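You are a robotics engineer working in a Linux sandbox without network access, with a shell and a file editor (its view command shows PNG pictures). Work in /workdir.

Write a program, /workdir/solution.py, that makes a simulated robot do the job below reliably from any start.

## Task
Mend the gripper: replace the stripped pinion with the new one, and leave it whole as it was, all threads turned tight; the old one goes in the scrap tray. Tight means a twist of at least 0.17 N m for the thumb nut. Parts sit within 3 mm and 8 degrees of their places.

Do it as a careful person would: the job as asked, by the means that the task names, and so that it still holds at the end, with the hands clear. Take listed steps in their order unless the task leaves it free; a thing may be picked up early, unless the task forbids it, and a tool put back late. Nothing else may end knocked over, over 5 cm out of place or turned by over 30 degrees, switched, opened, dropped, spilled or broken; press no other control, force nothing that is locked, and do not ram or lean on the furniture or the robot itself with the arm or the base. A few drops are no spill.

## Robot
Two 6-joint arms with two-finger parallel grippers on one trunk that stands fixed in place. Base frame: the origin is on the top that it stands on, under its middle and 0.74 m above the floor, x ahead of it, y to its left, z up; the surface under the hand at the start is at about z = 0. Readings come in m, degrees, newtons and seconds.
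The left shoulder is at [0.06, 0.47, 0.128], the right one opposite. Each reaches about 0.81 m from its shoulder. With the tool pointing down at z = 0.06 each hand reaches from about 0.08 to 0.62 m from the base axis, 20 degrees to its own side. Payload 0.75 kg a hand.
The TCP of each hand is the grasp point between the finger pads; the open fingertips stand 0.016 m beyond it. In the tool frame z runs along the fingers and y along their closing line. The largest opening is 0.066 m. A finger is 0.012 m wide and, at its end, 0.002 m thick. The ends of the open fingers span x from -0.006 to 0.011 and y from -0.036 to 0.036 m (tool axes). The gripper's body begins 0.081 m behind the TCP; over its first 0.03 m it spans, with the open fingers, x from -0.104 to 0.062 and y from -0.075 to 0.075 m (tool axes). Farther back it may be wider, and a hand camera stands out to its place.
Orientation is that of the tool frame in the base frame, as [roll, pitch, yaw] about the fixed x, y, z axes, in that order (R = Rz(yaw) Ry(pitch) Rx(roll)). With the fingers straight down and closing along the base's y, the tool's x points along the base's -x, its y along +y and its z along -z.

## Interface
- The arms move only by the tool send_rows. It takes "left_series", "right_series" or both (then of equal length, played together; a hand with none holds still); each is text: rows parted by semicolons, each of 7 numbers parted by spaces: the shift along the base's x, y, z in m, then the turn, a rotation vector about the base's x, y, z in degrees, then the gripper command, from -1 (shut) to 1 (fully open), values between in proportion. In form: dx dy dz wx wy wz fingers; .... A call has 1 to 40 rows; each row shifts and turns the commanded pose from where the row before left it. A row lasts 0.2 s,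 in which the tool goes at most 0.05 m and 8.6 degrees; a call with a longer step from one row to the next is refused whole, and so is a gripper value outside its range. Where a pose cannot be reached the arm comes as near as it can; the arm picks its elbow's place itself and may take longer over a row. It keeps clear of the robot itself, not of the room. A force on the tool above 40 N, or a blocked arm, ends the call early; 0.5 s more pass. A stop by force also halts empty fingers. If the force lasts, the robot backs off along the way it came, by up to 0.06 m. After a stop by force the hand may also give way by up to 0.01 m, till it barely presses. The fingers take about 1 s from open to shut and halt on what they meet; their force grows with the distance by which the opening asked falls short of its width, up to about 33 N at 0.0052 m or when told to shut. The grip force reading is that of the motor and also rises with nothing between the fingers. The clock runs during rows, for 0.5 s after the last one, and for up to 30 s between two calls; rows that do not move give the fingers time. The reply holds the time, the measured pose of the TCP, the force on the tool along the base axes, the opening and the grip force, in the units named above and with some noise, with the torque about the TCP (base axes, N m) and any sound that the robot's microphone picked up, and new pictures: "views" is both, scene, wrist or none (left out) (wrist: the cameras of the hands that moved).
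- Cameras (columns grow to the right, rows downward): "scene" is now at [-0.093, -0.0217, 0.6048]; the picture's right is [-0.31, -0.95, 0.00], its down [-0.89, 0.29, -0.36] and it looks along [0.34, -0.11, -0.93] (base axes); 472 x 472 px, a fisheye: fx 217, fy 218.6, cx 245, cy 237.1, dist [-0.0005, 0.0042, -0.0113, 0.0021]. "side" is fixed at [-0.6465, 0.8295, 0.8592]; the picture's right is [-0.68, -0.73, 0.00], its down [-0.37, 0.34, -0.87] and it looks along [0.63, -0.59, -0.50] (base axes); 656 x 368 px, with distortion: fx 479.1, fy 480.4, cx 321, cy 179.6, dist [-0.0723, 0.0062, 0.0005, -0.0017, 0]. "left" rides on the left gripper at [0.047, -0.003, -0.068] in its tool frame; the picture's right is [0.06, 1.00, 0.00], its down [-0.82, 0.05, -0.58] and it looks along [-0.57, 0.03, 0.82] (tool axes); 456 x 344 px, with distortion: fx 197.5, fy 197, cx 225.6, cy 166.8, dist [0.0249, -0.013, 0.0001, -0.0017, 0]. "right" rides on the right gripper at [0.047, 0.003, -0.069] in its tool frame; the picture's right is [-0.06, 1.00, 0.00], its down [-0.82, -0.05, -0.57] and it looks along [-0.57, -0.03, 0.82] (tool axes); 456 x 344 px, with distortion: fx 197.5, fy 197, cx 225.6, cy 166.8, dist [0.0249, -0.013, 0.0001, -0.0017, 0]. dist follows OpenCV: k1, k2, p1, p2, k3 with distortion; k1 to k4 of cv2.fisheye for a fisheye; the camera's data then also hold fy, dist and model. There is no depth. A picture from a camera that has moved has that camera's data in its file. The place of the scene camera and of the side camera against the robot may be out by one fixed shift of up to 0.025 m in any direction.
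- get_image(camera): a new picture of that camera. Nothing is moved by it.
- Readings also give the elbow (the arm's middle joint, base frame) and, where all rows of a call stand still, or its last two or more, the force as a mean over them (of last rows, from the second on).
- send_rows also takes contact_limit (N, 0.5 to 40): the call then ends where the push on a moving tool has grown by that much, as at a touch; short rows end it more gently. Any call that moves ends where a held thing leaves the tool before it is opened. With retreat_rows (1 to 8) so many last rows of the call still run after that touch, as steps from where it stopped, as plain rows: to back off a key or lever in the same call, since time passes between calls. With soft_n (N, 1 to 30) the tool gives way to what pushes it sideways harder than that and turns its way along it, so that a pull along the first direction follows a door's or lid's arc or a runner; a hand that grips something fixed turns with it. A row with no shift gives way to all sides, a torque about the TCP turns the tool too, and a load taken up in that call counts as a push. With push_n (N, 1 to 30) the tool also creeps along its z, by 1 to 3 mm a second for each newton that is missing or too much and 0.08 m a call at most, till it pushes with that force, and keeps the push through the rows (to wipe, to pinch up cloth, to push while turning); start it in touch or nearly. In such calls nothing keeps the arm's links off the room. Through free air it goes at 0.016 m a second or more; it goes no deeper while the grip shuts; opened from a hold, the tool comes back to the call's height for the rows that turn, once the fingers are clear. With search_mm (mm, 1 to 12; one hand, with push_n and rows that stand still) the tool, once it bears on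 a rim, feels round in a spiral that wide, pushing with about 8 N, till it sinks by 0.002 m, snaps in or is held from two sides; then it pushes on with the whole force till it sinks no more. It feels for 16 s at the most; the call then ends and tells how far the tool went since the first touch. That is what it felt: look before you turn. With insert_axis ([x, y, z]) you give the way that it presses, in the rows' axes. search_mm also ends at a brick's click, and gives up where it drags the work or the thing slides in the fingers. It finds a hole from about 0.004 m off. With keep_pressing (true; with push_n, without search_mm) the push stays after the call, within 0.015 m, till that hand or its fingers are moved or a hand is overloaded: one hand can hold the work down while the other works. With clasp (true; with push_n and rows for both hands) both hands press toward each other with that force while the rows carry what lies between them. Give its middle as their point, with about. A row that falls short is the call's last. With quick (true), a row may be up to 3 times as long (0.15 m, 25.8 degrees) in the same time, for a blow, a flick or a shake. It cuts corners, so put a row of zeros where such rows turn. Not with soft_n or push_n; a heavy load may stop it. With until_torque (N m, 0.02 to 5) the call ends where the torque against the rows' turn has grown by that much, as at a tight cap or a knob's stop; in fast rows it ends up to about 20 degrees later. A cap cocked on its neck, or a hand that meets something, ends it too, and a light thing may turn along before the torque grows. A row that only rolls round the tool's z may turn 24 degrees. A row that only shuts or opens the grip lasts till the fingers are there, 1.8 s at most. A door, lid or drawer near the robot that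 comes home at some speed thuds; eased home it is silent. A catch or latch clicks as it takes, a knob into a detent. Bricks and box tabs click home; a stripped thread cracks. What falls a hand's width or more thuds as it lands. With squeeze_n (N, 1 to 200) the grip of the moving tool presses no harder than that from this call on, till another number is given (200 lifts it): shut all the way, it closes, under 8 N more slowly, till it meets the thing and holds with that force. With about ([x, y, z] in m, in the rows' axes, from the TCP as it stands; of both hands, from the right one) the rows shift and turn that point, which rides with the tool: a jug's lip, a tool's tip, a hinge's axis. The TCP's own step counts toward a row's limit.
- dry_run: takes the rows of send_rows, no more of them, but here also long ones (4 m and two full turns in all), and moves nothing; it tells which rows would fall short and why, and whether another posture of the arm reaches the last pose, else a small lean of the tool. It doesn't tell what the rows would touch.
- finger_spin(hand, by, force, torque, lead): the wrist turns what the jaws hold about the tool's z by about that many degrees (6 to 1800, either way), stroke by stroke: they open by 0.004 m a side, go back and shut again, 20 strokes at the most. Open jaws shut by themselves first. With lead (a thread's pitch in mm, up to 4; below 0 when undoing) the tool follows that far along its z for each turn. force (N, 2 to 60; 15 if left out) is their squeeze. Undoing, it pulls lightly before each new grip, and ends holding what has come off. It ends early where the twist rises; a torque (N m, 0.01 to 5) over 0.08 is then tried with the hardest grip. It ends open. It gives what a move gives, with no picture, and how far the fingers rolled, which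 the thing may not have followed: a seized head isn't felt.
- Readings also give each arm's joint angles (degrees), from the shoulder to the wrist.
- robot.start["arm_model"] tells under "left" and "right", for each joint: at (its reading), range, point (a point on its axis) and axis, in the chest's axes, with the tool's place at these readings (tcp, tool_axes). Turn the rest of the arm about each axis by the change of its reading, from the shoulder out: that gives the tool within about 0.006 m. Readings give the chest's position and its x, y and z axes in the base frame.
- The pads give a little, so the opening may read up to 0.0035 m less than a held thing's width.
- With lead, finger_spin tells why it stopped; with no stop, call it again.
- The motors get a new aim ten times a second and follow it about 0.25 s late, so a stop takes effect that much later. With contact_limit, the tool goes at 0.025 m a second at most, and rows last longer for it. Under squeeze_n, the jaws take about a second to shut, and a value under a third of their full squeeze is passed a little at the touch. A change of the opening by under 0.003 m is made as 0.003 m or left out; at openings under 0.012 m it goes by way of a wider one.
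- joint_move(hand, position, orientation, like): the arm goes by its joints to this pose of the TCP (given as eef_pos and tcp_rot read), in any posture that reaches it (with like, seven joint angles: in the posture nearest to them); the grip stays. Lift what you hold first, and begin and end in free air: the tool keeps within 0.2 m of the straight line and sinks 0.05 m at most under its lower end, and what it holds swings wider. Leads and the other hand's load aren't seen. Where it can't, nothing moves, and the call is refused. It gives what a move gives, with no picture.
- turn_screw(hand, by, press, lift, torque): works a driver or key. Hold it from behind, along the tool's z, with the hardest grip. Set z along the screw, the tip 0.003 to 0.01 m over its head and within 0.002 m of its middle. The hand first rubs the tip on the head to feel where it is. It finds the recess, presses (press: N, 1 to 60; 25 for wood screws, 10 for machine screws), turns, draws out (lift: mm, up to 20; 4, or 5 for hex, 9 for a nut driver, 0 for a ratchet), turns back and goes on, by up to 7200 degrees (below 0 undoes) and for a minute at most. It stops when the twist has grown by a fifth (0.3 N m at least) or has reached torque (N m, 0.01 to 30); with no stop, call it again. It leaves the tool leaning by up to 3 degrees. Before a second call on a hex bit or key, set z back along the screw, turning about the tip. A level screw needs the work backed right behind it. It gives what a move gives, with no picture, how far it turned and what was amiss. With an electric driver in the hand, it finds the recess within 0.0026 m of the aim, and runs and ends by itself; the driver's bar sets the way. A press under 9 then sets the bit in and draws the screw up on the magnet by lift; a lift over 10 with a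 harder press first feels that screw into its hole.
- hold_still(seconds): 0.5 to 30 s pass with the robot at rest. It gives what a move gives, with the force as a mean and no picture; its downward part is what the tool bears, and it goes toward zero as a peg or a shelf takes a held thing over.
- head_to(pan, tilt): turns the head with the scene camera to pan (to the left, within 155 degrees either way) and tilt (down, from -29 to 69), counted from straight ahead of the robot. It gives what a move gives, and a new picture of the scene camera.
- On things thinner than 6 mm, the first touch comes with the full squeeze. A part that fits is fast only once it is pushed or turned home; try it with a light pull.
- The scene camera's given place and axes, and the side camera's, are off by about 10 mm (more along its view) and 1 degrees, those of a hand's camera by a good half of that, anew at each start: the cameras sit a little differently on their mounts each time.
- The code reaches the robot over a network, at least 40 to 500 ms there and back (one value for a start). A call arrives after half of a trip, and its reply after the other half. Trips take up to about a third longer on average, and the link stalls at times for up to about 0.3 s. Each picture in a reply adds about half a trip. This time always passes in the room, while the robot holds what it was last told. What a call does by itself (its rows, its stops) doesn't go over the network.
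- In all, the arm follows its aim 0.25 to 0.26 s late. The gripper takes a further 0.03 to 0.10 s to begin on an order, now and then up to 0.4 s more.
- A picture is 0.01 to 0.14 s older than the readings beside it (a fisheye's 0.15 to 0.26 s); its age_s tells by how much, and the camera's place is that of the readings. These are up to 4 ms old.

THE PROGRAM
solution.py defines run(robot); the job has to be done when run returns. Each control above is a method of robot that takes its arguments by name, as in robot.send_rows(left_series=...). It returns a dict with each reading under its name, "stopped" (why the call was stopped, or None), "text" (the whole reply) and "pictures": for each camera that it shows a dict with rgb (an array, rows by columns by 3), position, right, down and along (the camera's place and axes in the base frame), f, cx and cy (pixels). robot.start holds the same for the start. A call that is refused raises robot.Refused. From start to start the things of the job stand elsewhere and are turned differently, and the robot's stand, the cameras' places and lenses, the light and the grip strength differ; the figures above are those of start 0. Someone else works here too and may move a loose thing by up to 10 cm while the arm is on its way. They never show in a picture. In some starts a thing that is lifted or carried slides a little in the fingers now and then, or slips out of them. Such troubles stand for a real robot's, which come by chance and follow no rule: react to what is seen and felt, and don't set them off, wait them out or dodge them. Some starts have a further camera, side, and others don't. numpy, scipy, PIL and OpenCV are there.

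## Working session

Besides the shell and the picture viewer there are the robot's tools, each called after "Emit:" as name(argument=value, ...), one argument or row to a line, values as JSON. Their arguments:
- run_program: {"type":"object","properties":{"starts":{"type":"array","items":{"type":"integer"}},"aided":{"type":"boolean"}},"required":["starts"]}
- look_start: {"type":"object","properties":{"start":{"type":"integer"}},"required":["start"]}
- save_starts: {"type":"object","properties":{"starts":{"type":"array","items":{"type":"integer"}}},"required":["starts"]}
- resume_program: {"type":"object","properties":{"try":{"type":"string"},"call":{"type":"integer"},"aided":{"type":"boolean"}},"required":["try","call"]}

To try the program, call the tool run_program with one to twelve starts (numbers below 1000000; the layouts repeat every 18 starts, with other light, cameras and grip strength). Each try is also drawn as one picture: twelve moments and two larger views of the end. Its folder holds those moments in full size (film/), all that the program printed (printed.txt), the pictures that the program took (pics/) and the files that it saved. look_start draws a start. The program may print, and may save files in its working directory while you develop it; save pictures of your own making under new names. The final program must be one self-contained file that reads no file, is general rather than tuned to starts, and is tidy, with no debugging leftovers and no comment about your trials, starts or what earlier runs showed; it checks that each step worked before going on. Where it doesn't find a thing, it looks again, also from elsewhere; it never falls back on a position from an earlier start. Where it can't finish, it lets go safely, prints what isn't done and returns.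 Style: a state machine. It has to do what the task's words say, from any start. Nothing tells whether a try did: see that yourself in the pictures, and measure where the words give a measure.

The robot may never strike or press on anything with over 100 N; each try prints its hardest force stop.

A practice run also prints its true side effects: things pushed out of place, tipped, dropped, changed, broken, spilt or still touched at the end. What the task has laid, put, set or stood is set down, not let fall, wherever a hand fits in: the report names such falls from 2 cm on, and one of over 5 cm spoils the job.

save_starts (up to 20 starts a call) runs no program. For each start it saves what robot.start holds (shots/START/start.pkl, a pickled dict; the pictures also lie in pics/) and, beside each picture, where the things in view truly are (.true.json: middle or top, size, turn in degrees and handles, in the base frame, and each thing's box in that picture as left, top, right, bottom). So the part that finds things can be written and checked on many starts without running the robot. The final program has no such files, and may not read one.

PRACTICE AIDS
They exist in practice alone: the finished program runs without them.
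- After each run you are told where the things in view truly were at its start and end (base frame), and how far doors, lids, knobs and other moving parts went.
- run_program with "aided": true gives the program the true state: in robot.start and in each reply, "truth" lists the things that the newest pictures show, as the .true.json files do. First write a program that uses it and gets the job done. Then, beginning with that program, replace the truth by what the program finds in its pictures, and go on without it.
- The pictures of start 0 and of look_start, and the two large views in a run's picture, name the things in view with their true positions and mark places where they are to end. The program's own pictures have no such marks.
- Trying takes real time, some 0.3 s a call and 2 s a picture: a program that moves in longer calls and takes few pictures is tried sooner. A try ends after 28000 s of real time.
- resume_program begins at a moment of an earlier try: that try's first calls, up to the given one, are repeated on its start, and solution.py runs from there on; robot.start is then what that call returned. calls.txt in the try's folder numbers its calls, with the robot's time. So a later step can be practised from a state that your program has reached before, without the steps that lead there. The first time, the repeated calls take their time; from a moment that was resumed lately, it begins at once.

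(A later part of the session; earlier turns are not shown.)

```bash
cd /workdir; cat src/60_job.py
```

```text
# ---------------------------------------------------------------- the job

TRANSIT = 205.0         # height of the TCP at which hand and load pass over the fixture
HIGH = 325.0            # and over the leaflet
TIGHT = 0.17            # N m that a nut must resist, with something to spare
THREAD = 6.4            # height over its seat at which a nut meets the thread
PATIENCE = 8            # setbacks that one step may have
TO_BE = {"loose": "taken off", "tray": "put in the scrap tray", "seat": "fitted"}


def at_height(matrix, height):
    return shifted(matrix, (height - matrix[2, 3]) * Z)


def distance(a, b):
    """Between two poses, along the table."""
    return np.linalg.norm(a[:2, 3] - b[:2, 3])


class Job:
    """The state machine. Each state is a method that does one step and returns the next state."""

    def __init__(self, robot):
        self.robot, self.bench = robot, Bench()
        self.eyes = Eyes(robot, self.bench)
        self.hands = [Hand(robot, side) for side in ("right", "left")]
        self.hand = None        # the hand at work; the other one keeps out of its way
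        bench = self.bench
        self.plan = [*[(part, "loose") for part in (*bench.nuts, bench.plate, bench.bush)], (bench.old, "tray"),
                     *[(part, "seat") for part in (bench.new, bench.bush, bench.plate, *bench.nuts)]]
        self.setbacks = 0       # troubles in the present step
        self.surveyed = False
        self.chance = np.random.default_rng(0)
        self.friction = 0.1     # N m that the wrist reads while a nut runs freely

    @property
    def part(self):
        return self.plan[0][0]

    @property
    def goal(self):
        return self.plan[0][1]

    def run(self):
        state = self.survey
        while state:
            try:
                state = state()
            except (Trouble, self.robot.Refused) as trouble:
                print(f"{state.__name__}: {trouble}")
                self.setbacks += 1
                if state in (self.give_up, self.finish):
                    state = None
                else:
                    state = self.recover if self.setbacks <= PATIENCE else self.give_up
        for part, goal in self.plan:
            print(f"Not done: the {part.name} is still to be {TO_BE[goal]}.")

    # ------------------------------------------------------------ moving about

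    def cross(self, hand, goal):
        """Up, and across to over the goal."""
        if hand.tool[2, 3] < TRANSIT - 10:
            hand.move(at_height(hand.tool, TRANSIT), 15)
        over = at_height(goal, max(TRANSIT, goal[2, 3]))
        if self.bench.passes_leaflet(hand.tool, over):
            hand.move(at_height(hand.tool, HIGH), 20)
            hand.move(at_height(over, HIGH), 24)
        hand.move(over, 24)

    def rest(self, hand):
        self.cross(hand, pose((250, np.sign(hand.shoulder[1]) * 430, 280), DOWN))

    def travel(self, hand, goal):
        """Up, across and down, once the other hand has made way."""
        if self.hand not in (None, hand):
            self.rest(self.hand)
        self.hand = hand
        hand.sync()
        if distance(hand.tool, goal) > 20 or np.linalg.norm(difference(hand.tool, goal)[3:]) > 12:
            self.cross(hand, goal)
        if abs(hand.tool[2, 3] - goal[2, 3]) > 10 or distance(hand.tool, goal) > 3:
            hand.move(goal, 15)

    def nearest_hand(self, place):
        return min(self.hands, key=lambda hand: np.linalg.norm(hand.shoulder[:2] - place) - 70 * (hand is self.hand))

    def look(self):
        """A picture by the working hand, whose pose is put right by it if the fixture is near."""
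        view = self.hand.look()
        if distance(self.hand.tool, self.bench.fixture) < 170:
            self.eyes.track(self.hand, view)
        return view

    def look_at_fixture(self):
        view = self.hand.look()
        if not self.eyes.track(self.hand, view, far_off=True):
            self.hand.error = np.eye(4)
            raise Trouble("the fixture isn't seen")
        return view

    def whims(self, count):
        """Small random costs, so that what has failed is next tried a little differently."""
        return 2 * self.setbacks * self.chance.random(count)

    def best(self, hand, tools, costs, gap, part):
        """The index of the cheapest pose that the hand can take, and its cost; None if there is none."""
        costs = costs + self.bench.crowding(tools, gap, part) + self.whims(len(tools))
        costs += [abs(heading(tool @ pose(axes=DOWN))) / 30 + 0.1 * tilt(tool, -Z) for tool in tools]
        for index in np.argsort(costs):
            if np.isfinite(costs[index]) and hand.reaches(tools[index]):
                return index, costs[index]
        return None, np.inf

    # ------------------------------------------------------------ states: getting to know the bench

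    def survey(self):
        self.bench.fixture = self.bench.leaflet = None
        for hand in self.hands:
            hand.sync()
            self.rest(hand)
            hand.open_to(66)
            if not hand.find_mount(hand.look()):
                raise Trouble(f"the {hand.side} fingers aren't seen")
        if not self.eyes.look_round(self.eyes.find_fixture):
            raise Trouble("the fixture isn't seen")
        return self.register

    def register(self):
        right, left = self.hands
        vantage = pose((-25, 0, TRANSIT + 5), DOWN)
        self.travel(right, self.bench.fixture @ vantage)
        self.look_at_fixture()
        self.eyes.anchor(right)
        for find, name in ((self.eyes.find_leaflet, "leaflet"), (self.eyes.find_tray, "scrap tray")):
            if not find():
                self.rest(self.hand)
                if not self.eyes.look_round(find):
                    print(f"The {name} isn't seen so far.")
        self.travel(left, self.bench.fixture @ shifted(vantage, 30 * Y))
        self.eyes.track(left, left.look(), far_off=True)
        self.search(self.bench.new)
        self.surveyed, self.setbacks = True, 0
        return self.choose

    def search(self, part):
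        """Find a loose part: where it last was, where the overview hints, on and behind the fixture, then all over."""
        for place in self.places_to_look(part):
            view = self.look_down(place, TRANSIT - 25)
            if view is None:
                continue
            if part.where == "loose" and self.eyes.see_again(self.hand, view, part, 24, just_seen=False):
                return
            part.where = "lost"
            if self.eyes.spot(self.hand, view, part, max(0.6 - 0.15 * self.setbacks, 0.3)):
                view = self.look_down(part.middle[:2], part.middle[2] + 55)
                strictness = max(1 - 0.1 * self.setbacks, 0.7)
                if view is not None and self.eyes.spot(self.hand, view, part, strictness, part.middle):
                    part.where = "loose"
                    return
        raise Trouble(f"the {part.name} isn't found")

    def look_down(self, place, height):
        """A picture from over the place, from that height or as near as there is room; None if there is none."""
        hand = self.nearest_hand(place)
        heights = np.arange(height, max(height, TRANSIT) + 1, 20)
        vantages = [pose((*place, z), rot(yaw * Z) @ DOWN) @ pose(-5 * X) for z in heights for yaw in (0, 45, -45)]
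        costs = self.bench.crowding(vantages, 66) + np.arange(len(vantages)) + self.whims(len(vantages))
        if costs.min() > 40 or hand.stretch(vantages[0]) > 120:
            return None
        self.travel(hand, at_height(vantages[costs.argmin()], TRANSIT - 25))
        hand.open_to(66)
        self.travel(hand, vantages[costs.argmin()])
        return self.look()

    def places_to_look(self, part):
        last = None if part.pose is None else part.middle[:2]
        if last is not None:
            yield last
            self.eyes.overview()
        fixture = self.bench.fixture[:2, 3]
        hints = self.eyes.hints(part)
        yield from hints[:2]
        yield from fixture + np.array([(110, 40), (0, -45), (0, 45)])
        yield from hints[2:]
        grid = [np.array((x, y), float) for x in (70, 180, 290, 400) for y in range(-320, 321, 160)]
        yield from sorted(grid, key=lambda place: np.linalg.norm(place - (fixture if last is None else last)))

    # ------------------------------------------------------------ states: taking a part

    def choose(self):
        if not self.plan:
            return self.finish
        if self.setbacks > PATIENCE:
            return self.give_up
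        return self.take_off if self.part.where == "seat" else self.pick_up

    def step_done(self):
        self.plan.pop(0)
        self.setbacks = 0
        return self.choose

    def choose_grip(self, part, hands):
        """The hand, and its pose in the part's frame: as straight along the part's axis as there is room for."""
        where, least, chosen = self.bench.place_of(part), np.inf, None
        for width, grips in part.grips(where):
            part.width = width
            usable = list(part.tools(where, grips))
            for hand in hands if usable else ():
                tools, costs = zip(*usable)
                strain = [max(hand.stretch(tool) + 60, 0) / 6 + 3 * (hand is not self.hand) for tool in tools]
                index, cost = self.best(hand, tools, np.add(costs, strain), part.opening, part)
                if cost < least:
                    least, chosen = cost, (hand, inv(where) @ tools[index], width)
            if least < 25:
                break
        if chosen is None:
            raise Trouble(f"no hand can get at the {part.name}")
        hand, grip, part.width = chosen
        return hand, grip

    def take_off(self):
        """Grip a part that is on the fixture."""
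        part = self.part
        hand, grip = self.choose_grip(part, self.hands[:1])
        goal = self.bench.place_of(part) @ grip
        self.travel(hand, at_height(goal, max(goal[2, 3] + 35, 170)))
        hand.open_to(part.opening)
        self.look_at_fixture()
        for above in (18, 0):
            hand.move(shifted(goal, above * Z), 6)
            self.look_at_fixture()
        if part in self.bench.nuts:
            return self.screw if self.goal == "seat" else self.unscrew
        hand.settle(goal)
        self.shut_on(part)
        return self.lift

    def shut_on(self, part):
        """Shut the fingers, which centre and square the part between them, and check that they hold it."""
        hand, where = self.hand, self.bench.place_of(part)
        hand.shut()
        if not -3.8 < hand.gap - part.width < 1.5:
            raise Trouble(f"the fingers are {hand.gap:.0f} mm apart on the {part.name}")
        middle = pose(part.size[2] / 2 * Z)
        hold = inv(hand.tool) @ where @ middle
        closing = hold[1, :3]
        faces = unit(closing * (Z if abs(closing[2]) > 0.7 else (part.round, 1, 0)))
        squared = rot(np.degrees(np.cross(hold[:3, :3] @ faces, Y))) @ hold[:3, :3]
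        part.hold = pose(hold[:3, 3] * (1, 0, 1), squared) @ inv(middle)

    def regrip_nut(self, nut, yaw):
        """Let go of a nut on its stud, swing the hand round to that heading, and take it anew."""
        hand = self.hand
        hand.ease()
        hand.open_to(nut.width + 9)
        hand.sync()
        hand.roll(yaw - self.stroke_heading())
        if not self.eyes.see_on_pin(hand, self.look_at_fixture(), nut):
            raise Trouble(f"the {nut.name} isn't on its stud")
        hand.settle(self.bench.place_of(nut) @ nut.grip(yaw - heading(self.bench.fixture)), 0.9)
        self.shut_on(nut)

    def stroke_middle(self):
        """The heading of the hand half way through a stroke: as straight as the wrist's range lets it be."""
        reach = self.hand.tool[:2, 3] - self.hand.shoulder[:2]
        azimuth = np.degrees(np.arctan2(reach[1], reach[0]))
        return np.clip(0, azimuth - 68, azimuth + 68)

    def stroke_heading(self):
        middle = self.stroke_middle()
        return middle + (heading(self.hand.tool @ pose(axes=DOWN)) - middle + 180) % 360 - 180

    def unscrew(self):
        hand, nut = self.hand, self.part
        for stroke in range(26):
            self.regrip_nut(nut, self.stroke_middle() - 90)
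            hand.roll(180)
            if nut.rise > THREAD - 2.5 or stroke > 11:
                height = hand.tool[2, 3]
                if hand.feel(4, 4) and hand.tool[2, 3] > height + 1 and hand.feel(8, 4):
                    return self.lift
        raise Trouble(f"the {nut.name} doesn't come off")

    def pick_up(self):
        """Grip a loose part, looking at it anew at each stage of the way down."""
        part = self.part
        self.search(part)
        in_seat = inv(self.bench.fixture @ part.seat) @ part.pose
        if np.hypot(*in_seat[:2, 3]) < 4 and tilt(in_seat) < 8 and part.pose[2, 3] < part.pin_top - 4:
            part.where, part.rise = "seat", max(in_seat[2, 3], 0)
            return self.take_off
        hand, grip = self.choose_grip(part, self.hands[:1] if self.goal == "tray" else self.hands)
        self.travel(hand, shifted(part.pose @ grip, 90 * Z))
        for rise, back in ((90, 0), (25, 20), (0, 18), (0, 0)):
            if rise < 90:
                hand.open_to(part.opening)
                hand.move(shifted(part.pose @ grip @ pose(-back * Z), rise * Z), 8 if rise else 5)
            was, seen_so = part.pose, inv(hand.camera) @ part.pose
            view = self.look()
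            part.pose = hand.camera @ seen_so
            if not self.eyes.see_again(hand, view, part, 24 if rise == 90 else 12) or distance(was, part.pose) > 25:
                raise Trouble(f"the {part.name} isn't where it was")
        hand.settle(part.pose @ grip, 0.9)
        self.shut_on(part)
        return self.lift

    def lift(self):
        hand, part = self.hand, self.part
        on_pin = part.pin_top - apply(hand.tool, part.hold[:3, 3])[2] if part.where == "seat" else 0
        part.where = "hand"
        if not hand.pull(max(on_pin, 0) + 10):
            raise Trouble(f"the {part.name} is stuck")
        hand.move(shifted(hand.tool, 20 * Z), 6)
        return self.carry

    def carry(self):
        """Go on with the held part; one that lies badly in the fingers is put down, to be taken anew."""
        seen = self.check_hold(self.look())
        if self.goal == "tray":
            return self.scrap
        return self.fit if self.goal == "seat" and seen and tilt(self.part.hold, -Z) < 9 else self.park

    def holding(self):
        return self.part.where == "hand" and self.hand.grip < 0 and self.hand.gap > self.part.width - 4.5

    def check_hold(self, view):
        """Tells whether the picture shows how the part lies in the fingers."""
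        if not self.holding():
            raise Trouble(f"the {self.part.name} has slipped out")
        return self.eyes.see_hold(self.hand, view, self.part)

    # ------------------------------------------------------------ states: putting a part down

    def upright(self, part, place, yaws):
        """The held part's pose at this place: as upright as the hand can lean, and turned as suits the hand best."""
        fingers = part.hold[2, :3]
        rest = rot(max(tilt(part.hold, -Z) - LEAN, 0) * unit(np.cross(fingers, -Z)))
        poses = [part.resting(place, rot(yaw * Z) @ rest) for yaw in yaws]
        index, _ = self.best(self.hand, [where @ inv(part.hold) for where in poses], 0, part.opening, part)
        return None if index is None else poses[index]

    def free_spot(self, part):
        """A pose on the bare table, near the fixture, with room for the part and the hand."""
        self.eyes.overview()
        room = self.eyes.scene_chart().free_room()
        for other in self.bench.parts:
            if other.where == "loose":
                room = np.minimum(room, np.linalg.norm(CELLS - other.middle[:2], axis=2) - other.size[0] / 2)
        from_shoulder = np.linalg.norm(CELLS - self.hand.shoulder[:2], axis=2)
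        wanted = part.size[0] / 2 + 45
        cost = (np.linalg.norm(CELLS - self.bench.fixture[:2, 3], axis=2) + 25 * np.maximum(wanted - room, 0)
                + 3 * np.maximum(abs(from_shoulder - 350) - 100, 0) + 6 * np.maximum(110 - CELLS[..., 0], 0))
        cost[room < wanted - 22] = np.inf
        for _ in range(40):
            place = CELLS[np.unravel_index(cost.argmin(), cost.shape)]
            where = self.upright(part, (*place, 0), YAWS[::3]) if np.isfinite(cost.min()) else None
            if where is not None and self.bench.crowding([where @ inv(part.hold)], part.opening, part)[0] < 6:
                return where
            cost[np.linalg.norm(CELLS - place, axis=2) < 25] = np.inf
        raise Trouble(f"there is no room for the {part.name}")

    def set_down(self, where):
        """Lower the held part till it rests on something, let go of it, and see how it lies."""
        hand, part = self.hand, self.part
        self.travel(hand, shifted(where @ inv(part.hold), 45 * Z))
        self.check_hold(self.look())
        hand.move(shifted(where @ inv(part.hold), 14 * Z), 6)
        if hand.feel(-42, 2):
            raise Trouble(f"nothing takes the weight of the {part.name}")
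        part.pose, part.where = hand.tool @ part.hold, "loose"
        self.let_go(25)
        if tilt(where) > 3 or not self.eyes.see_again(hand, self.look(), part):
            part.where = "lost"
            self.search(part)

    def let_go(self, rise):
        self.hand.ease()
        self.hand.open_to(self.part.opening - 2)
        self.hand.move(shifted(self.hand.tool, rise * Z), 5)

    def park(self):
        self.hand.move(at_height(self.hand.tool, TRANSIT), 12)
        self.set_down(self.free_spot(self.part))
        self.setbacks += 1
        return self.step_done if self.goal == "loose" else self.choose

    def scrap(self):
        hand, part, bench = self.hand, self.part, self.bench
        hand.move(at_height(hand.tool, TRANSIT), 12)
        if not self.eyes.look_round(self.eyes.find_tray):
            self.rest(hand)
            if not self.eyes.look_round(self.eyes.find_tray):
                raise Trouble("the scrap tray isn't seen")
        where = self.upright(part, apply(bench.tray, TRAY_FLOOR * Z), YAWS)
        if where is None:
            raise Trouble("the hand can't get into the scrap tray")
        over, aimed_at = shifted(where @ inv(part.hold), 90 * Z), bench.tray
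        self.travel(hand, over)
        if not self.eyes.find_tray(hand, self.look()) or distance(aimed_at, bench.tray) > 30:
            raise Trouble("the scrap tray isn't where it was")
        self.set_down(shifted(where, (bench.tray - aimed_at)[:3, 3]))
        self.travel(hand, over)
        if not self.eyes.find_tray(hand, self.look()):
            raise Trouble("the scrap tray isn't seen")
        if (abs(apply(inv(bench.tray), part.middle)) > (*(np.array(TRAY_SIZE) / 2 - 12), 28)).any():
            raise Trouble(f"the {part.name} isn't in the scrap tray")
        part.where = "tray"
        return self.step_done

    def fit(self):
        """Put the held part on its pin and lower it as far as it goes."""
        hand, part, fixture = self.hand, self.part, self.bench.fixture
        rest = THREAD if part in self.bench.nuts else 0.0
        seat = self.upright(part, apply(fixture, part.seat[:3, 3]),
                            heading(fixture) + np.arange(part.spins) * 360 / part.spins)
        if seat is None:
            return self.park
        self.travel(hand, at_height(seat @ inv(part.hold), TRANSIT - 15))
        for offset in ((0, 0, 0), (0, 0, 0), *circle(0, 0, 0, 1.4, 5)):
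            over = shifted(at_height(seat, part.pin_top + 4), offset)
            for above in (11, 0, None):
                if not self.check_hold(self.look_at_fixture()) or tilt(part.hold, -Z) > 12:
                    return self.park
                if above is not None:
                    hand.move(shifted(over, above * Z) @ inv(part.hold), 5)
            hand.settle(over @ inv(part.hold), 0.5, part.hold[:3, 3])
            self.lower(rest)
            for angle in (6, -12, 19, -26) if part.spins == TEETH else ():
                if 1.8 < part.rise < 12:
                    hand.roll(angle, 5)
                    self.lower(rest)
            if part.rise < rest + 1.8:
                part.where = "seat"
                return self.screw if rest else self.release
            if not hand.pull(part.pin_top + 8 - seat[2, 3] - part.rise):
                raise Trouble(f"the {part.name} is stuck")
        return self.park

    def lower(self, rise):
        """Lower the held part along its pin, to that height over its seat if it will go, and measure where it is."""
        hand, part = self.hand, self.part
        hand.feel(part.seat[2, 3] + rise - hand.slack - 4 - (hand.tool @ part.hold)[2, 3])
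        self.check_hold(self.look_at_fixture())
        part.rise = (hand.tool @ part.hold)[2, 3] - part.seat[2, 3]

    def release(self):
        hand, part = self.hand, self.part
        self.let_go(22)
        if not self.eyes.see_on_pin(hand, self.look_at_fixture(), part) or part.rise > 1.5:
            raise Trouble(f"the {part.name} isn't in its seat")
        part.rise = 0.0
        hand.move(at_height(hand.tool, TRANSIT), 10)
        return self.step_done

    def screw(self):
        """Run a nut down by half turns till it meets the plate; one that binds on the way is taken off again."""
        hand, nut = self.hand, self.part
        frictions, binds = [], 0
        for _ in range(30):
            self.regrip_nut(nut, self.stroke_middle() + 90)
            if nut.rise > THREAD - 1.4:
                hand.feel(-1.5)
            step, width = 15 if nut.rise < 1.3 else 36, hand.gap
            for _ in range(180 // step):
                hand.roll(-step)
                frictions.append(hand.twist())
                self.friction = min(np.median(frictions), 0.1)
                if hand.twist() > self.friction + 0.09 or hand.gap < width - 0.8:
                    binds += 1
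                    if nut.rise < 1.3:
                        return self.tighten
                    break
            if binds > 3:
                break
        self.setbacks += 1
        return self.unscrew if self.setbacks <= PATIENCE else self.give_up

    def tighten(self):
        """Turn the nut on by small steps and feel the twist after each; where the fingers slip, take it anew."""
        hand, nut, spare = self.hand, self.part, 0.15
        for _ in range(9):
            self.regrip_nut(nut, self.stroke_middle() + 45)
            width, twists = hand.gap, [0.0]
            while len(twists) < 20 and hand.gap > width - 1.4:
                hand.roll(-3 if twists[-1] > 0.06 else -6)
                twists.append(hand.twist() - self.friction)
                if min(twists[-2:]) >= TIGHT + spare:
                    return self.release
            if max(twists) > TIGHT:
                spare = max(spare - 0.05, 0.05)
        raise Trouble(f"the {nut.name} doesn't get tight")

    # ------------------------------------------------------------ states: setbacks and the end

    def back_off(self):
        """Rise clear of things; a part that is stuck on its pin is left there."""
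        hand, part = self.hand, self.part
        hand.ease()
        if self.holding():
            on_pin = distance(hand.tool @ part.hold, self.bench.fixture @ part.seat) < 5
            if hand.tool[2, 3] < TRANSIT - 30 and not hand.pull(24) and on_pin:
                part.where, part.rise = "seat", (hand.tool @ part.hold)[2, 3] - part.seat[2, 3]
                hand.ease()
        elif part.where == "hand":
            part.where, part.pose = "lost", hand.tool @ part.hold
        if not self.holding() and hand.gap < part.width + 5:
            hand.open_to(part.opening - 2)
        if hand.tool[2, 3] < TRANSIT - 10:
            hand.move(at_height(hand.tool, TRANSIT), 6)
        hand.sync()

    def recover(self):
        """Get clear, and take up the step again from where the part has got to."""
        if self.hand is not None:
            self.back_off()
        if not self.surveyed:
            return self.survey
        return self.carry if self.holding() else self.locate

    def locate(self):
        """Look whether the part is on its pin; if not, it counts as lost."""
        part = self.part
        if part.where == "loose":
            part.where = "lost"
        if part.where == "seat" or (part.pose is not None and distance(part.pose, self.bench.fixture) < 90):
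            self.travel(self.hands[0], self.bench.fixture @ pose((part.seat[0, 3], 0, TRANSIT - 25), DOWN))
            self.hand.open_to(66)
            if self.eyes.see_on_pin(self.hand, self.look_at_fixture(), part, anywhere=True):
                part.where = "seat"
                if self.goal == "seat" and part.rise < 1.5 and part not in self.bench.nuts:
                    part.rise = 0.0
                    return self.step_done
            else:
                part.where, part.pose = "lost", self.bench.fixture @ part.seat
        return self.choose

    def give_up(self):
        """Put down what is held, and get the hands clear."""
        if self.hand is not None:
            self.back_off()
            if self.holding():
                self.set_down(self.free_spot(self.part))
        return self.finish

    def finish(self):
        if self.hand is not None:
            self.rest(self.hand)


def run(robot):
    Job(robot).run()
```

```bash
cd /workdir; cat src/30_hand.py src/40_bench.py
```

```text
# ---------------------------------------------------------------- one arm

DOWN = rot(180 * Y)                                     # fingers down, closing along y, camera on the near side
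JOINTS = [0, 1, 3, 4, 5, 6]                             # the third joint in the readings doesn't turn
PLAY = np.array([0.13, 0.15, 0.42, 0.2, 0.2, 0.2])      # degrees by which each joint trails its aim, for its friction
SAG = np.array([0, 0, -0.38, 0, 0, 0])                  # and for the weight that it bears
PLAY_PER_MM = np.array([0, 0.002, 0, 0, 0, 0])          # the shoulder's share of both grows with the arm's reach
SAG_PER_MM = np.array([0, -0.0028, 0, 0, 0, 0])
MOST_BIAS = np.array([0.4, 0.6, 0.5, 3.0, 3.0, 0.5])    # how much more may be learnt from the misses
RUN_UP = np.array([0.35, -0.8, -0.7, 0.9, 0.9, 0.8])    # back-off that frees every joint and lifts the tool
WRIST_BACK = 200.0                                      # from the TCP to the wrist
WRIST_REACH = 597.0                                     # from the shoulder to the wrist, elbow still bent
NEAREST = 170.0                                         # from the shoulder's upright axis to the TCP
ROLL = 166.0                                            # how far the wrist may roll either way


class Trouble(Exception):
    """A step didn't work out."""


def between(a, b, share):
    return pose(a[:3, 3] + share * (b[:3, 3] - a[:3, 3]), rot(share * turn_of(b @ inv(a))) @ a[:3, :3])


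def difference(a, b):
    """Shift and turn from pose a to pose b."""
    return np.r_[b[:3, 3] - a[:3, 3], turn_of(b @ inv(a))]


def shifted(matrix, shift):
    return pose(matrix[:3, 3] + shift, matrix[:3, :3])


class Hand:
    """An arm with its gripper and camera. Poses are true ones: the readings, corrected by what the camera saw."""

    def __init__(self, robot, side):
        self.robot, self.side = robot, side
        model, chest = robot.start["arm_model"][side], np.array(robot.start["chest position"])
        self.home = np.array(model["at"])[JOINTS]
        self.limits = np.array([*np.array(model["range"])[JOINTS[:5]], (-720, 720)])
        self.pivots = 1000 * (np.array(model["point"])[JOINTS] + chest)
        self.axes = unit(np.array(model["axis"])[JOINTS])
        self.home_pose = pose(1000 * (model["tcp"] + chest),
                              Rotation.from_matrix(np.array(model["tool_axes"]).T).as_matrix())
        self.shoulder = self.pivots[1]
        self.roll_sense = np.sign(self.axes[5] @ self.home_pose[:3, 2])
        self.error = np.eye(4)      # shift and turn from the reading to the true pose
        self.lead = np.zeros(6)     # how far each joint's aim lies ahead of the joint, for its friction
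        self.bias = np.zeros(6)     # and how much farther, as learnt from the last moves
        self.grip = 1.0
        self.take(robot.start)
        self.aim = self.reading     # the pose that the arm was last told
        self.mount = inv(self.reading) @ View(self.picture()).given

    def take(self, reply):
        self.reply = reply
        self.stopped = reply["stopped"]
        self.gap = 1000 * reply[self.side + "_finger_gap"]
        self.force = reply[self.side + "_wrist_force"]
        self.reading = pose(1000 * np.array(reply[self.side + "_eef_pos"]),
                            Rotation.from_euler("xyz", reply[self.side + "_tcp_rot"], degrees=True).as_matrix())
        self.joints = self.solve(self.reading, np.array(reply[self.side + "_joint angles"])[JOINTS])

    @property
    def tool(self):
        return pose(self.reading[:3, 3] + self.error[:3, 3], self.error[:3, :3] @ self.reading[:3, :3])

    @property
    def camera(self):
        return self.tool @ self.mount

    def as_read(self, target):
        return pose(target[:3, 3] - self.error[:3, 3], self.error[:3, :3].T @ target[:3, :3])

    def correct(self, true_tool):
        change = difference(self.reading, true_tool)
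        self.error = pose(change[:3], rot(change[3:]))

    def forward(self, joints):
        """The tool's pose at these joint angles, and its Jacobian."""
        chain, axes, pivots = np.eye(4), [], []
        for turn, axis, pivot in zip(rot(self.axes * (joints - self.home)[:, None]), self.axes, self.pivots):
            axes.append(chain[:3, :3] @ axis)
            pivots.append(apply(chain, pivot))
            chain = chain @ pose(pivot - turn @ pivot, turn)
        tool, axes = chain @ self.home_pose, np.array(axes)
        return tool, np.vstack([np.radians(np.cross(axes, tool[:3, 3] - pivots)).T, axes.T])

    def solve(self, target, joints):
        for _ in range(12):
            tool, jacobian = self.forward(joints)
            miss = difference(tool, target)
            if abs(miss).max() < 0.01:
                break
            step = np.linalg.solve(jacobian.T @ jacobian + 1e-4 * np.eye(6), jacobian.T @ miss)
            joints = np.clip(joints + step / max(1.0, abs(step).max() / 15), *self.limits.T)
        return joints

    def stretch(self, target):
        """By how much the wrist would lie beyond the arm's reach."""
        return np.linalg.norm(apply(self.as_read(target), -WRIST_BACK * Z) - self.shoulder) - WRIST_REACH

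    def leaned(self, target):
        """The pose, leaning back towards the shoulder as far as the reach demands."""
        axis = unit(np.cross(target[:3, 3] - self.shoulder, Z))
        for angle in range(0, 46, 2):
            leaning = pose(target[:3, 3], rot(angle * axis) @ target[:3, :3])
            if self.stretch(leaning) < 0:
                break
        return leaning

    def path_to(self, target, pace):
        """Joint angles along the straight way to the pose; the wrist rolls the way that its range allows."""
        begin = self.tool
        twist = np.degrees(np.arctan2(*(inv(begin) @ target)[1::-1, 0]))
        untwisted = target @ pose(axes=rot(-twist * Z))
        roll = self.solve(self.as_read(self.leaned(untwisted)), self.joints)[5] + self.roll_sense * twist
        twist -= self.roll_sense * 360 * np.round(roll / 360)
        change = difference(begin, untwisted)
        turn = np.hypot(np.linalg.norm(change[3:]), twist)
        count = 2 + int(max(np.linalg.norm(change[:3]) / pace, turn / max(6, pace / 4)))
        path, joints = [], self.joints
        for share in np.arange(1, count + 1) / count:
            on_way = between(begin, untwisted, share) @ pose(axes=rot(share * twist * Z))
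            joints = self.solve(self.as_read(self.leaned(on_way)), joints)
            path.append(joints)

    def reaches(self, target):
        if self.stretch(target) > 0 or np.linalg.norm((target[:3, 3] - self.shoulder)[:2]) < NEAREST:
            return False
        goal = self.path_to(target, 200)[-1]
        return abs(goal[5]) < ROLL and abs(difference(self.forward(goal)[0], self.as_read(target))).max() < 0.5

    def reach(self, joints):
        """How far out from the shoulder the TCP is."""
        return np.linalg.norm((self.forward(joints)[0][:3, 3] - self.shoulder)[:2])

    @property
    def slack(self):
        """How far the tool may lag behind in free air."""
        return max(4.0, self.reach(self.joints) / 65)

    def aim_for(self, joints):
        """The pose that the arm must be told in order to stand at these joint angles."""
        return self.forward(joints + SAG + SAG_PER_MM * self.reach(joints) + self.lead + self.bias)[0]

    def heed(self, reply, aim):
        self.take(reply)
        self.aim = aim
        if self.stopped:
            self.aim, self.lead, self.bias = self.reading, np.zeros(6), np.zeros(6)
            raise Trouble(f"the {self.side} arm was stopped: {self.stopped}")

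    def sync(self):
        """Tell the arm outright to stay where it is, so that no error in its aim builds up over the rows."""
        self.lead = np.zeros(6)
        aim = self.aim_for(self.joints)
        angles = Rotation.from_matrix(aim[:3, :3]).as_euler("xyz", degrees=True)
        with contextlib.suppress(self.robot.Refused):
            self.heed(self.robot.joint_move(hand=self.side, position=(aim[:3, 3] / 1000).tolist(),
                                            orientation=angles.tolist(),
                                            like=self.reply[self.side + "_joint angles"]), aim)

    def send(self, steps):
        """Rows of shifts (mm) and turns."""
        text = "; ".join(" ".join(f"{v:.6f}" for v in (*(step[:3] / 1000), *step[3:], self.grip)) for step in steps)
        aim = self.aim
        for step in steps:
            aim = pose(aim[:3, 3] + step[:3], rot(step[3:]) @ aim[:3, :3])
        self.heed(self.robot.send_rows(**{self.side + "_series": text}), aim)
        if "out of reach" in self.reply["text"]:
            self.aim = self.reading
            self.sync()

    def follow(self, path, free=True, start=None):
        """Go through these joint angles with the aims leading by the joints' play.

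        In free air the lead is let go at the end, lest the arm creep on, and half the miss is kept for the next move.
        """
        steps, joints, aim = [], self.joints if start is None else start, self.aim
        for index, then in enumerate([*path, path[-1], path[-1], path[-1]]):
            play = PLAY + PLAY_PER_MM * self.reach(then)
            self.lead = np.clip(self.lead + 10 * (then - joints), -play, play)
            if free and index == len(path) + 2:
                self.lead = 0.2 * self.lead
            joints, before, aim = then, aim, self.aim_for(then)
            step = difference(before, aim)
            count = 1 + int(max(np.linalg.norm(step[:3]) / 48, np.linalg.norm(step[3:]) / 8.4))
            steps += [step / count] * count
        for batch in np.array_split(steps, 1 + (len(steps) - 1) // 40):
            self.send(batch)
        if free:
            self.bias = np.clip(self.bias + 0.5 * (path[-1] - self.joints), -MOST_BIAS, MOST_BIAS)

    def move(self, target, pace=22.0):
        """Go straight to the pose through free air, by pace mm a row."""
        legs = 1 + int(np.linalg.norm(difference(self.tool, target)[:3]) / 130)
        for leg in np.array_split(self.path_to(target, pace), legs):
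            self.follow(leg)

    def feel(self, rise, step=3.0, force=15.0):
        """Raise or lower the tool by small steps till something holds it back; tells whether it went all the way."""
        begin, joints, count = self.tool, self.joints, int(np.ceil(abs(rise) / step))
        for share in np.arange(1, count + 1) / count:
            before, joints = joints, self.solve(self.as_read(shifted(begin, share * rise * Z)), joints)
            self.follow([(before + joints) / 2, joints], free=False, start=before)
            lag = np.sign(rise) * (begin[2, 3] + share * rise - self.tool[2, 3])
            against = -np.sign(rise) * self.force[2]
            if lag > self.slack + max(step - 3, 0) or against > force + 5 * (lag < 2):
                return False
        return True

    def pull(self, rise):
        """Draw the tool up; tells whether it came."""
        return self.feel(rise, 6.0, 21.0)

    def ease(self):
        """Stop pressing and twisting."""
        self.lead = np.zeros(6)
        self.follow([self.joints], free=False)

    def settle(self, target, within=0.7, point=TIP * Z, tries=8):
        """Bring a point of the tool exactly to its place, by short run-ups from the same side."""
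        for attempt in range(tries):
            miss = apply(target, point) - apply(self.tool, point)
            if self.force[2] > 12 and miss[2] < 0:      # it bears on something, and will go no lower
                target, miss[2] = shifted(target, (0.5 - miss[2]) * Z), 0.5
            errors = np.hypot(*miss[:2]) / within, abs(miss[2]) / max(2 * within, 1.6)
            if max(*errors, np.linalg.norm(turn_of(target @ inv(self.tool))) / 1.2) < 1 + 0.1 * attempt:
                return
            goal = self.solve(self.as_read(target), self.joints)
            sway = self.forward(goal)[1][:3]
            back = RUN_UP * (1, 1, 1, -np.sign(sway[:, 0] @ sway[:, 3]), 1, 1)
            self.follow([goal + share * back for share in (1, 1, 0.8, 0.6, 0.4, 0.2, 0)])

    def roll(self, angle, pace=15.0):
        """Turn the wrist alone, anticlockwise as seen from above, and keep whatever else the arm was told."""
        before = self.lead[5]
        self.lead[5] = -np.sign(angle) * self.roll_sense * PLAY[5]
        turn = (self.roll_sense * (self.lead[5] - before) - angle) * self.aim[:3, 2]
        count = 1 + int(abs(angle) / pace)
        self.send([np.r_[0, 0, 0, turn / count]] * count + [np.zeros(6)] * 4)

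    def twist(self):
        """The torque against a clockwise roll, with the wrist's own friction."""
        return -np.array(self.reply[self.side + "_wrist_torque"]) @ self.reading[:3, 2]

    def open_to(self, gap):
        self.grip = float(np.clip(gap / 33 - 1, -1, 1))
        self.send([np.zeros(6)] * 3)

    def shut(self):
        self.grip = -1.0
        self.send([np.zeros(6)] * 4)

    def picture(self):
        return self.robot.get_image(camera=self.side)["pictures"][self.side]

    def look(self):
        return View(self.picture())

    def screens(self):
        return [(fingers_bulk(self.gap), inv(self.mount), 1.0)]

    def find_mount(self, view):
        """Learn from a picture of the open fingers where the camera sits; tells whether they were seen."""
        fingers = fingers_shape(self.gap)
        keep = np.flatnonzero(view.inside(view.project(fingers.contour(inv(self.mount))[0]), 10))[::2]

        def contrast(shift):
            _, pixels, normals = outline(view, fingers, inv(shifted(self.mount, shift)), keep)
            step = np.linalg.norm(view.colours(pixels + 1.8 * normals) - view.colours(pixels - 1.8 * normals), axis=1)
            return np.mean(np.minimum(step, 50) * view.inside(pixels))

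        best = max(((x, y, z) for x in np.arange(-12, 15, 1.5) for y in np.arange(-12, 13, 1.5)
                    for z in np.arange(-14, 15, 2.0)), key=contrast)
        fit = fit_shape(view, fingers, inv(self.mount), np.eye(4), (0.4, 0.4, 0.4, 6, 6, 6),
                        start=inv(shifted(self.mount, best)))
        if fit.support > 0.75:
            self.mount = inv(fit.pose)
        return fit.support > 0.75


# ---------------------------------------------------------------- what stands where

DARK, WHITE, BLUE = (-0.33, -0.33, -0.33), (0.4, 0.35, 0.25), (-1, 0, 1)
RED, YELLOW = (1, -1, 0), (0.6, 0.4, -1)
TRAY_SIZE, TRAY_FLOOR = (130.0, 100.0), 4.0
FAR, WIDE = 440.0, 410.0        # how far ahead and to either side the hands work
FOOT = 48.0                     # half the width of the trunk's foot
LEAN = 40.0                     # how far a hand may lean next to the table
YAWS = np.arange(-180, 180, 10)


@dataclass(eq=False)
class Part:
    """A part of the gripper: how it looks, how it is held, how it goes on its pin, and where it is."""

    name: str
    shape: Shape
    size: tuple
    tint: tuple                 # the way in which its colour stands out
    tone: tuple                 # the logarithm of its colour, less that of the table
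    proof: float                # the evidence that a picture must give for it
    rests: tuple                # the tilts at which it can lie on the table
    seat: np.ndarray
    pin_top: float
    neck: float                 # its width where it is taken from above,
    tips: float                 # and the height of the fingertips then
    waist: float                # height of its widest band, by which it is taken when it has tipped over
    ahead: float = 2.0          # where it lies along the tool's x
    spins: int = 24             # in how many evenly spaced directions it may go on
    where: str = "seat"         # or "loose", "hand", "tray", "lost"
    rise: float = 0.0           # how far above its seat it sits on the pin
    pose: np.ndarray = None     # where it was last seen loose
    hold: np.ndarray = None     # its pose in the tool's frame
    width: float = 0.0          # across the faces that the fingers take

    @property
    def round(self):
        return self.size[0] == self.size[1]

    @property
    def middle(self):
        return apply(self.pose, self.size[2] / 2 * Z)

    @property
    def opening(self):
        return self.width + 14

    @property
    def on_pin(self):
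        return shifted(self.seat, self.rise * Z)

    def off_colour(self, tone):
        """How far a tone is from its own, more in hue than in brightness; within 1 they agree."""
        off = tone - self.tone
        return np.linalg.norm([*np.diff(off), off.mean() / 3.3]) / (0.18 + 0.22 * np.linalg.norm(np.diff(self.tone)))

    def lowest(self, where):
        return apply(where, self.shape.rows[:, :3])[:, 2].min()

    def resting(self, place, axes):
        """Its pose when it is turned so, with its middle over the place and its lowest point at that height."""
        where = pose(place, axes) @ pose(-self.size[2] / 2 * Z)
        return shifted(where, (place[2] - self.lowest(where)) * Z)

    def likelihood(self, where, ground):
        """How likely it is to lie so, from 0 to 1."""
        askew = min(abs(tilt(where) - np.array(self.rests))) / (40 if ground else 22)
        return 1 / (1 + askew ** 2 + ((self.lowest(where) - ground) / 18) ** 2)

    def grip(self, yaw, lean=0.0):
        """The tool's pose on the part's sides, in the part's frame."""
        height = self.waist if abs(lean) > LEAN else self.tips + 4 + 6 * abs(np.sin(np.radians(lean)))
        return pose(height * Z, rot(yaw * Z) @ rot(lean * Y) @ DOWN) @ pose((-self.ahead, 0, 4 - TIP))

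    def face_grip(self, yaw, side):
        """The tool's pose on the part's top and bottom, in the part's frame."""
        return pose(self.size[2] / 2 * Z, rot(yaw * Z) @ rot(90 * side * X)) @ pose((-self.ahead, 0, 4 - TIP))

    def grips(self, where):
        """Sets of grips, the handiest first: the width that is taken, and the grips with what speaks against each."""
        yaws = YAWS + np.degrees(np.arctan2(where[2, 1], where[2, 0])) if self.round else (0, 180)
        yield self.neck, [(self.grip(yaw), 0) for yaw in yaws]
        if self.where == "loose":
            offsets = (0,) if self.round else (0, -38, 38)
            for width, leans in ((self.neck, YAWS[abs(YAWS) <= LEAN]), (self.size[1], YAWS[abs(YAWS) > LEAN])):
                yield width, [(shifted(self.grip(yaw, lean), offset * X), 12 + 0.4 * abs(lean) + abs(offset))
                              for yaw, lean, offset in itertools.product(yaws, leans, offsets)]
            yield self.size[2], [(self.face_grip(yaw, side), 90) for yaw in YAWS for side in (1, -1)]

    def tools(self, where, grips):
        """Those of the grips that come from above, with the fingertips clear of the ground: tool poses and costs."""
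        ground, tips = self.lowest(where) + 0.9, np.vstack(finger_corners(self.opening)[::2])
        for grip, cost in grips:
            tool = where @ grip
            raised = max(ground - apply(tool, tips)[:, 2].min(), 0)
            if tilt(tool, -Z) < LEAN + 5 and raised < 6:
                roll = np.degrees(np.arcsin(abs(tool[2, 1])))
                yield shifted(tool, raised * Z), cost + 0.2 * roll + 0.8 * raised


def tilt(matrix, axis=Z):
    """By how many degrees the pose's z leans from the axis."""
    return np.degrees(np.arccos(np.clip(matrix[:3, 2] @ axis, -1, 1)))


def heading(matrix):
    return np.degrees(np.arctan2(matrix[1, 0], matrix[0, 0]))


def block(where, x0, x1, y0, y1, z0, z1):
    low, high = np.array([(x0, y0, z0), (x1, y1, z1)], float)
    return inv(where @ pose((low + high) / 2)), (high - low) / 2


def box_distance(points, half):
    """The least distance of the points from a box about the origin; below zero inside it."""
    beyond = abs(points) - half
    return (np.linalg.norm(np.maximum(beyond, 0), axis=1) + np.minimum(beyond.max(axis=1), 0)).min()


class Bench:
    """The table and the things on it."""

    def __init__(self):
        nut, pinion = nut_shape(), pinion_shape()
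        self.nuts = [Part(name, nut, (25, 25, 20), DARK, (-1.05, -1.05, -1.03), 50, (0, 57, 90, 180),
                          pose((x, 0, PLATE_TOP)), STUD_TOP, neck=25, tips=6, waist=14.7, ahead=0.7)
                     for name, x in (("far thumb nut", STUD_X), ("near thumb nut", -STUD_X))]
        self.plate = Part("bridge plate", plate_shape(), (98, 39.8, 8), BLUE, (-1.2, -0.52, -0.02), 90, (0, 90),
                          pose(106 * Z), STUD_TOP, neck=39.8, tips=1, waist=4, ahead=3.0, spins=1)
        self.bush = Part("bush", bush_shape(), (20, 20, 11.4), YELLOW, (-0.55, -0.74, -1.61), 30, (0, 90),
                         pose(94 * Z), SHAFT_TOP, neck=20, tips=1.5, waist=5.7)
        self.old, self.new = (Part(name, pinion, (32, 32, 20), tint, tone, proof, (0, 121, 180), pose(DECK * Z),
                                   SHAFT_TOP, neck=17.9, tips=10, waist=4, spins=TEETH)
                              for name, tint, tone, proof in (("stripped pinion", YELLOW, (-0.56, -0.78, -1.09), 30),
                                                             ("new pinion", WHITE, (0.14, 0.11, 0.07), 60)))
        self.new.where = "lost"
        self.parts = [*self.nuts, self.plate, self.bush, self.old, self.new]
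        self.bare_fixture = fixture_shape()
        self.fixture = self.leaflet = self.tray = None

    def assembly(self, without=None):
        """The fixture with the parts that are on it."""
        shape = Shape().add(self.bare_fixture)
        for part in self.parts:
            if part.where == "seat" and part is not without:
                shape.add(part.shape, part.on_pin)
        return shape

    def place_of(self, part):
        return self.fixture @ part.on_pin if part.where == "seat" else part.pose

    @staticmethod
    def beneath(part, other):
        """Whether the part is one that the other rests on when both are in their seats."""
        return other is not None and part.where == "seat" and part.seat[2, 3] < other.seat[2, 3] \
            and other.where in ("seat", "hand")

    def leaflet_block(self):
        return block(self.leaflet @ pose(axes=rot(LEAFLET_LEAN * Y)), -8, 200, -222, 222, 0, 315)

    def passes_leaflet(self, a, b):
        """Whether the straight way between two poses leads close by the leaflet, and closer than its ends are."""
        if self.leaflet is None:
            return False
        inward, half = self.leaflet_block()
        way = apply(inward, np.linspace(a[:3, 3], b[:3, 3], 30))
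        return box_distance(way, half) < min(box_distance(way[[0, -1]], half) - 5, 80)

    def blocks(self, without=None):
        """Boxes round all that the hand must keep off."""
        blocks = [block(pose(axes=rot(-13 * Y)), -24, 24, -24, 24, 0, 700),
                  block(np.eye(4), -FOOT, FOOT, -FOOT, FOOT, 0, 45),
                  block(self.fixture, -46, 46, -85, 85, 0, DECK), block(self.fixture, -64, 64, -74, 74, 0, 8)]
        for side in (1, -1):
            half = self.fixture @ pose(axes=rot((90 - 90 * side) * Z))
            blocks += [block(half, *box) for box in ((-16, 16, 54, 81, DECK, 90), (-10, 10, 57, 81, 90, 122),
                                                     (-10, 10, 57, 75, 122, JAW_TOP), (29, 43, -6, 6, DECK, 106),
                                                     (33, 39, -3, 3, 106, STUD_TOP))]
            if without is not None and without.where == "loose":
                blocks.append(block(half, -24, -13, -28, 80, DECK, 81))
            blocks.append(block(pose((60, 470 * side, 0)), -200, 105, -105, 105, 0, 130))
            if self.tray is not None:
                half = self.tray @ pose(axes=rot((90 - 90 * side) * Z))
                blocks += [block(half, 59, 68, -53, 53, 0, 33), block(half, -68, 68, 44, 53, 0, 33)]
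        if self.leaflet is not None:
            blocks.append(self.leaflet_block())
        for part in self.parts:
            if part is not without and part.where in ("seat", "loose", "tray") and not self.beneath(part, without):
                x, y = np.array(part.size[:2]) / 2 * (0.85 if part.round else 1)
                where = self.place_of(part)
                blocks.append(block(where, -x, x, -y, y, 0, part.size[2]))
        return blocks

    def crowding(self, tools, gap, without=None):
        """For each pose of the tool, a cost that grows as the hand nears things; infinite where it can't be."""
        blocks, costs = self.blocks(without), np.zeros(len(tools))
        for points, wanted in ((skin(finger_corners(gap), 4.0), 10.0), (BODY, 24.0)):
            middle = points.mean(axis=0)
            extent = np.linalg.norm(points - middle, axis=1).max()
            for index, tool in enumerate(tools):
                gaps = [apply(tool, points)[:, 2].min() if points is BODY else wanted]
                for inward, half in blocks:
                    if box_distance(apply(inward @ tool, [middle]), half) < extent + wanted:
                        gaps.append(box_distance(apply(inward @ tool, points), half))
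                gaps = np.array(gaps)
                costs[index] += np.inf if gaps.min() < -2.5 else 30 * np.sum(np.maximum(1 - gaps / wanted, 0) ** 2)
        return costs
```

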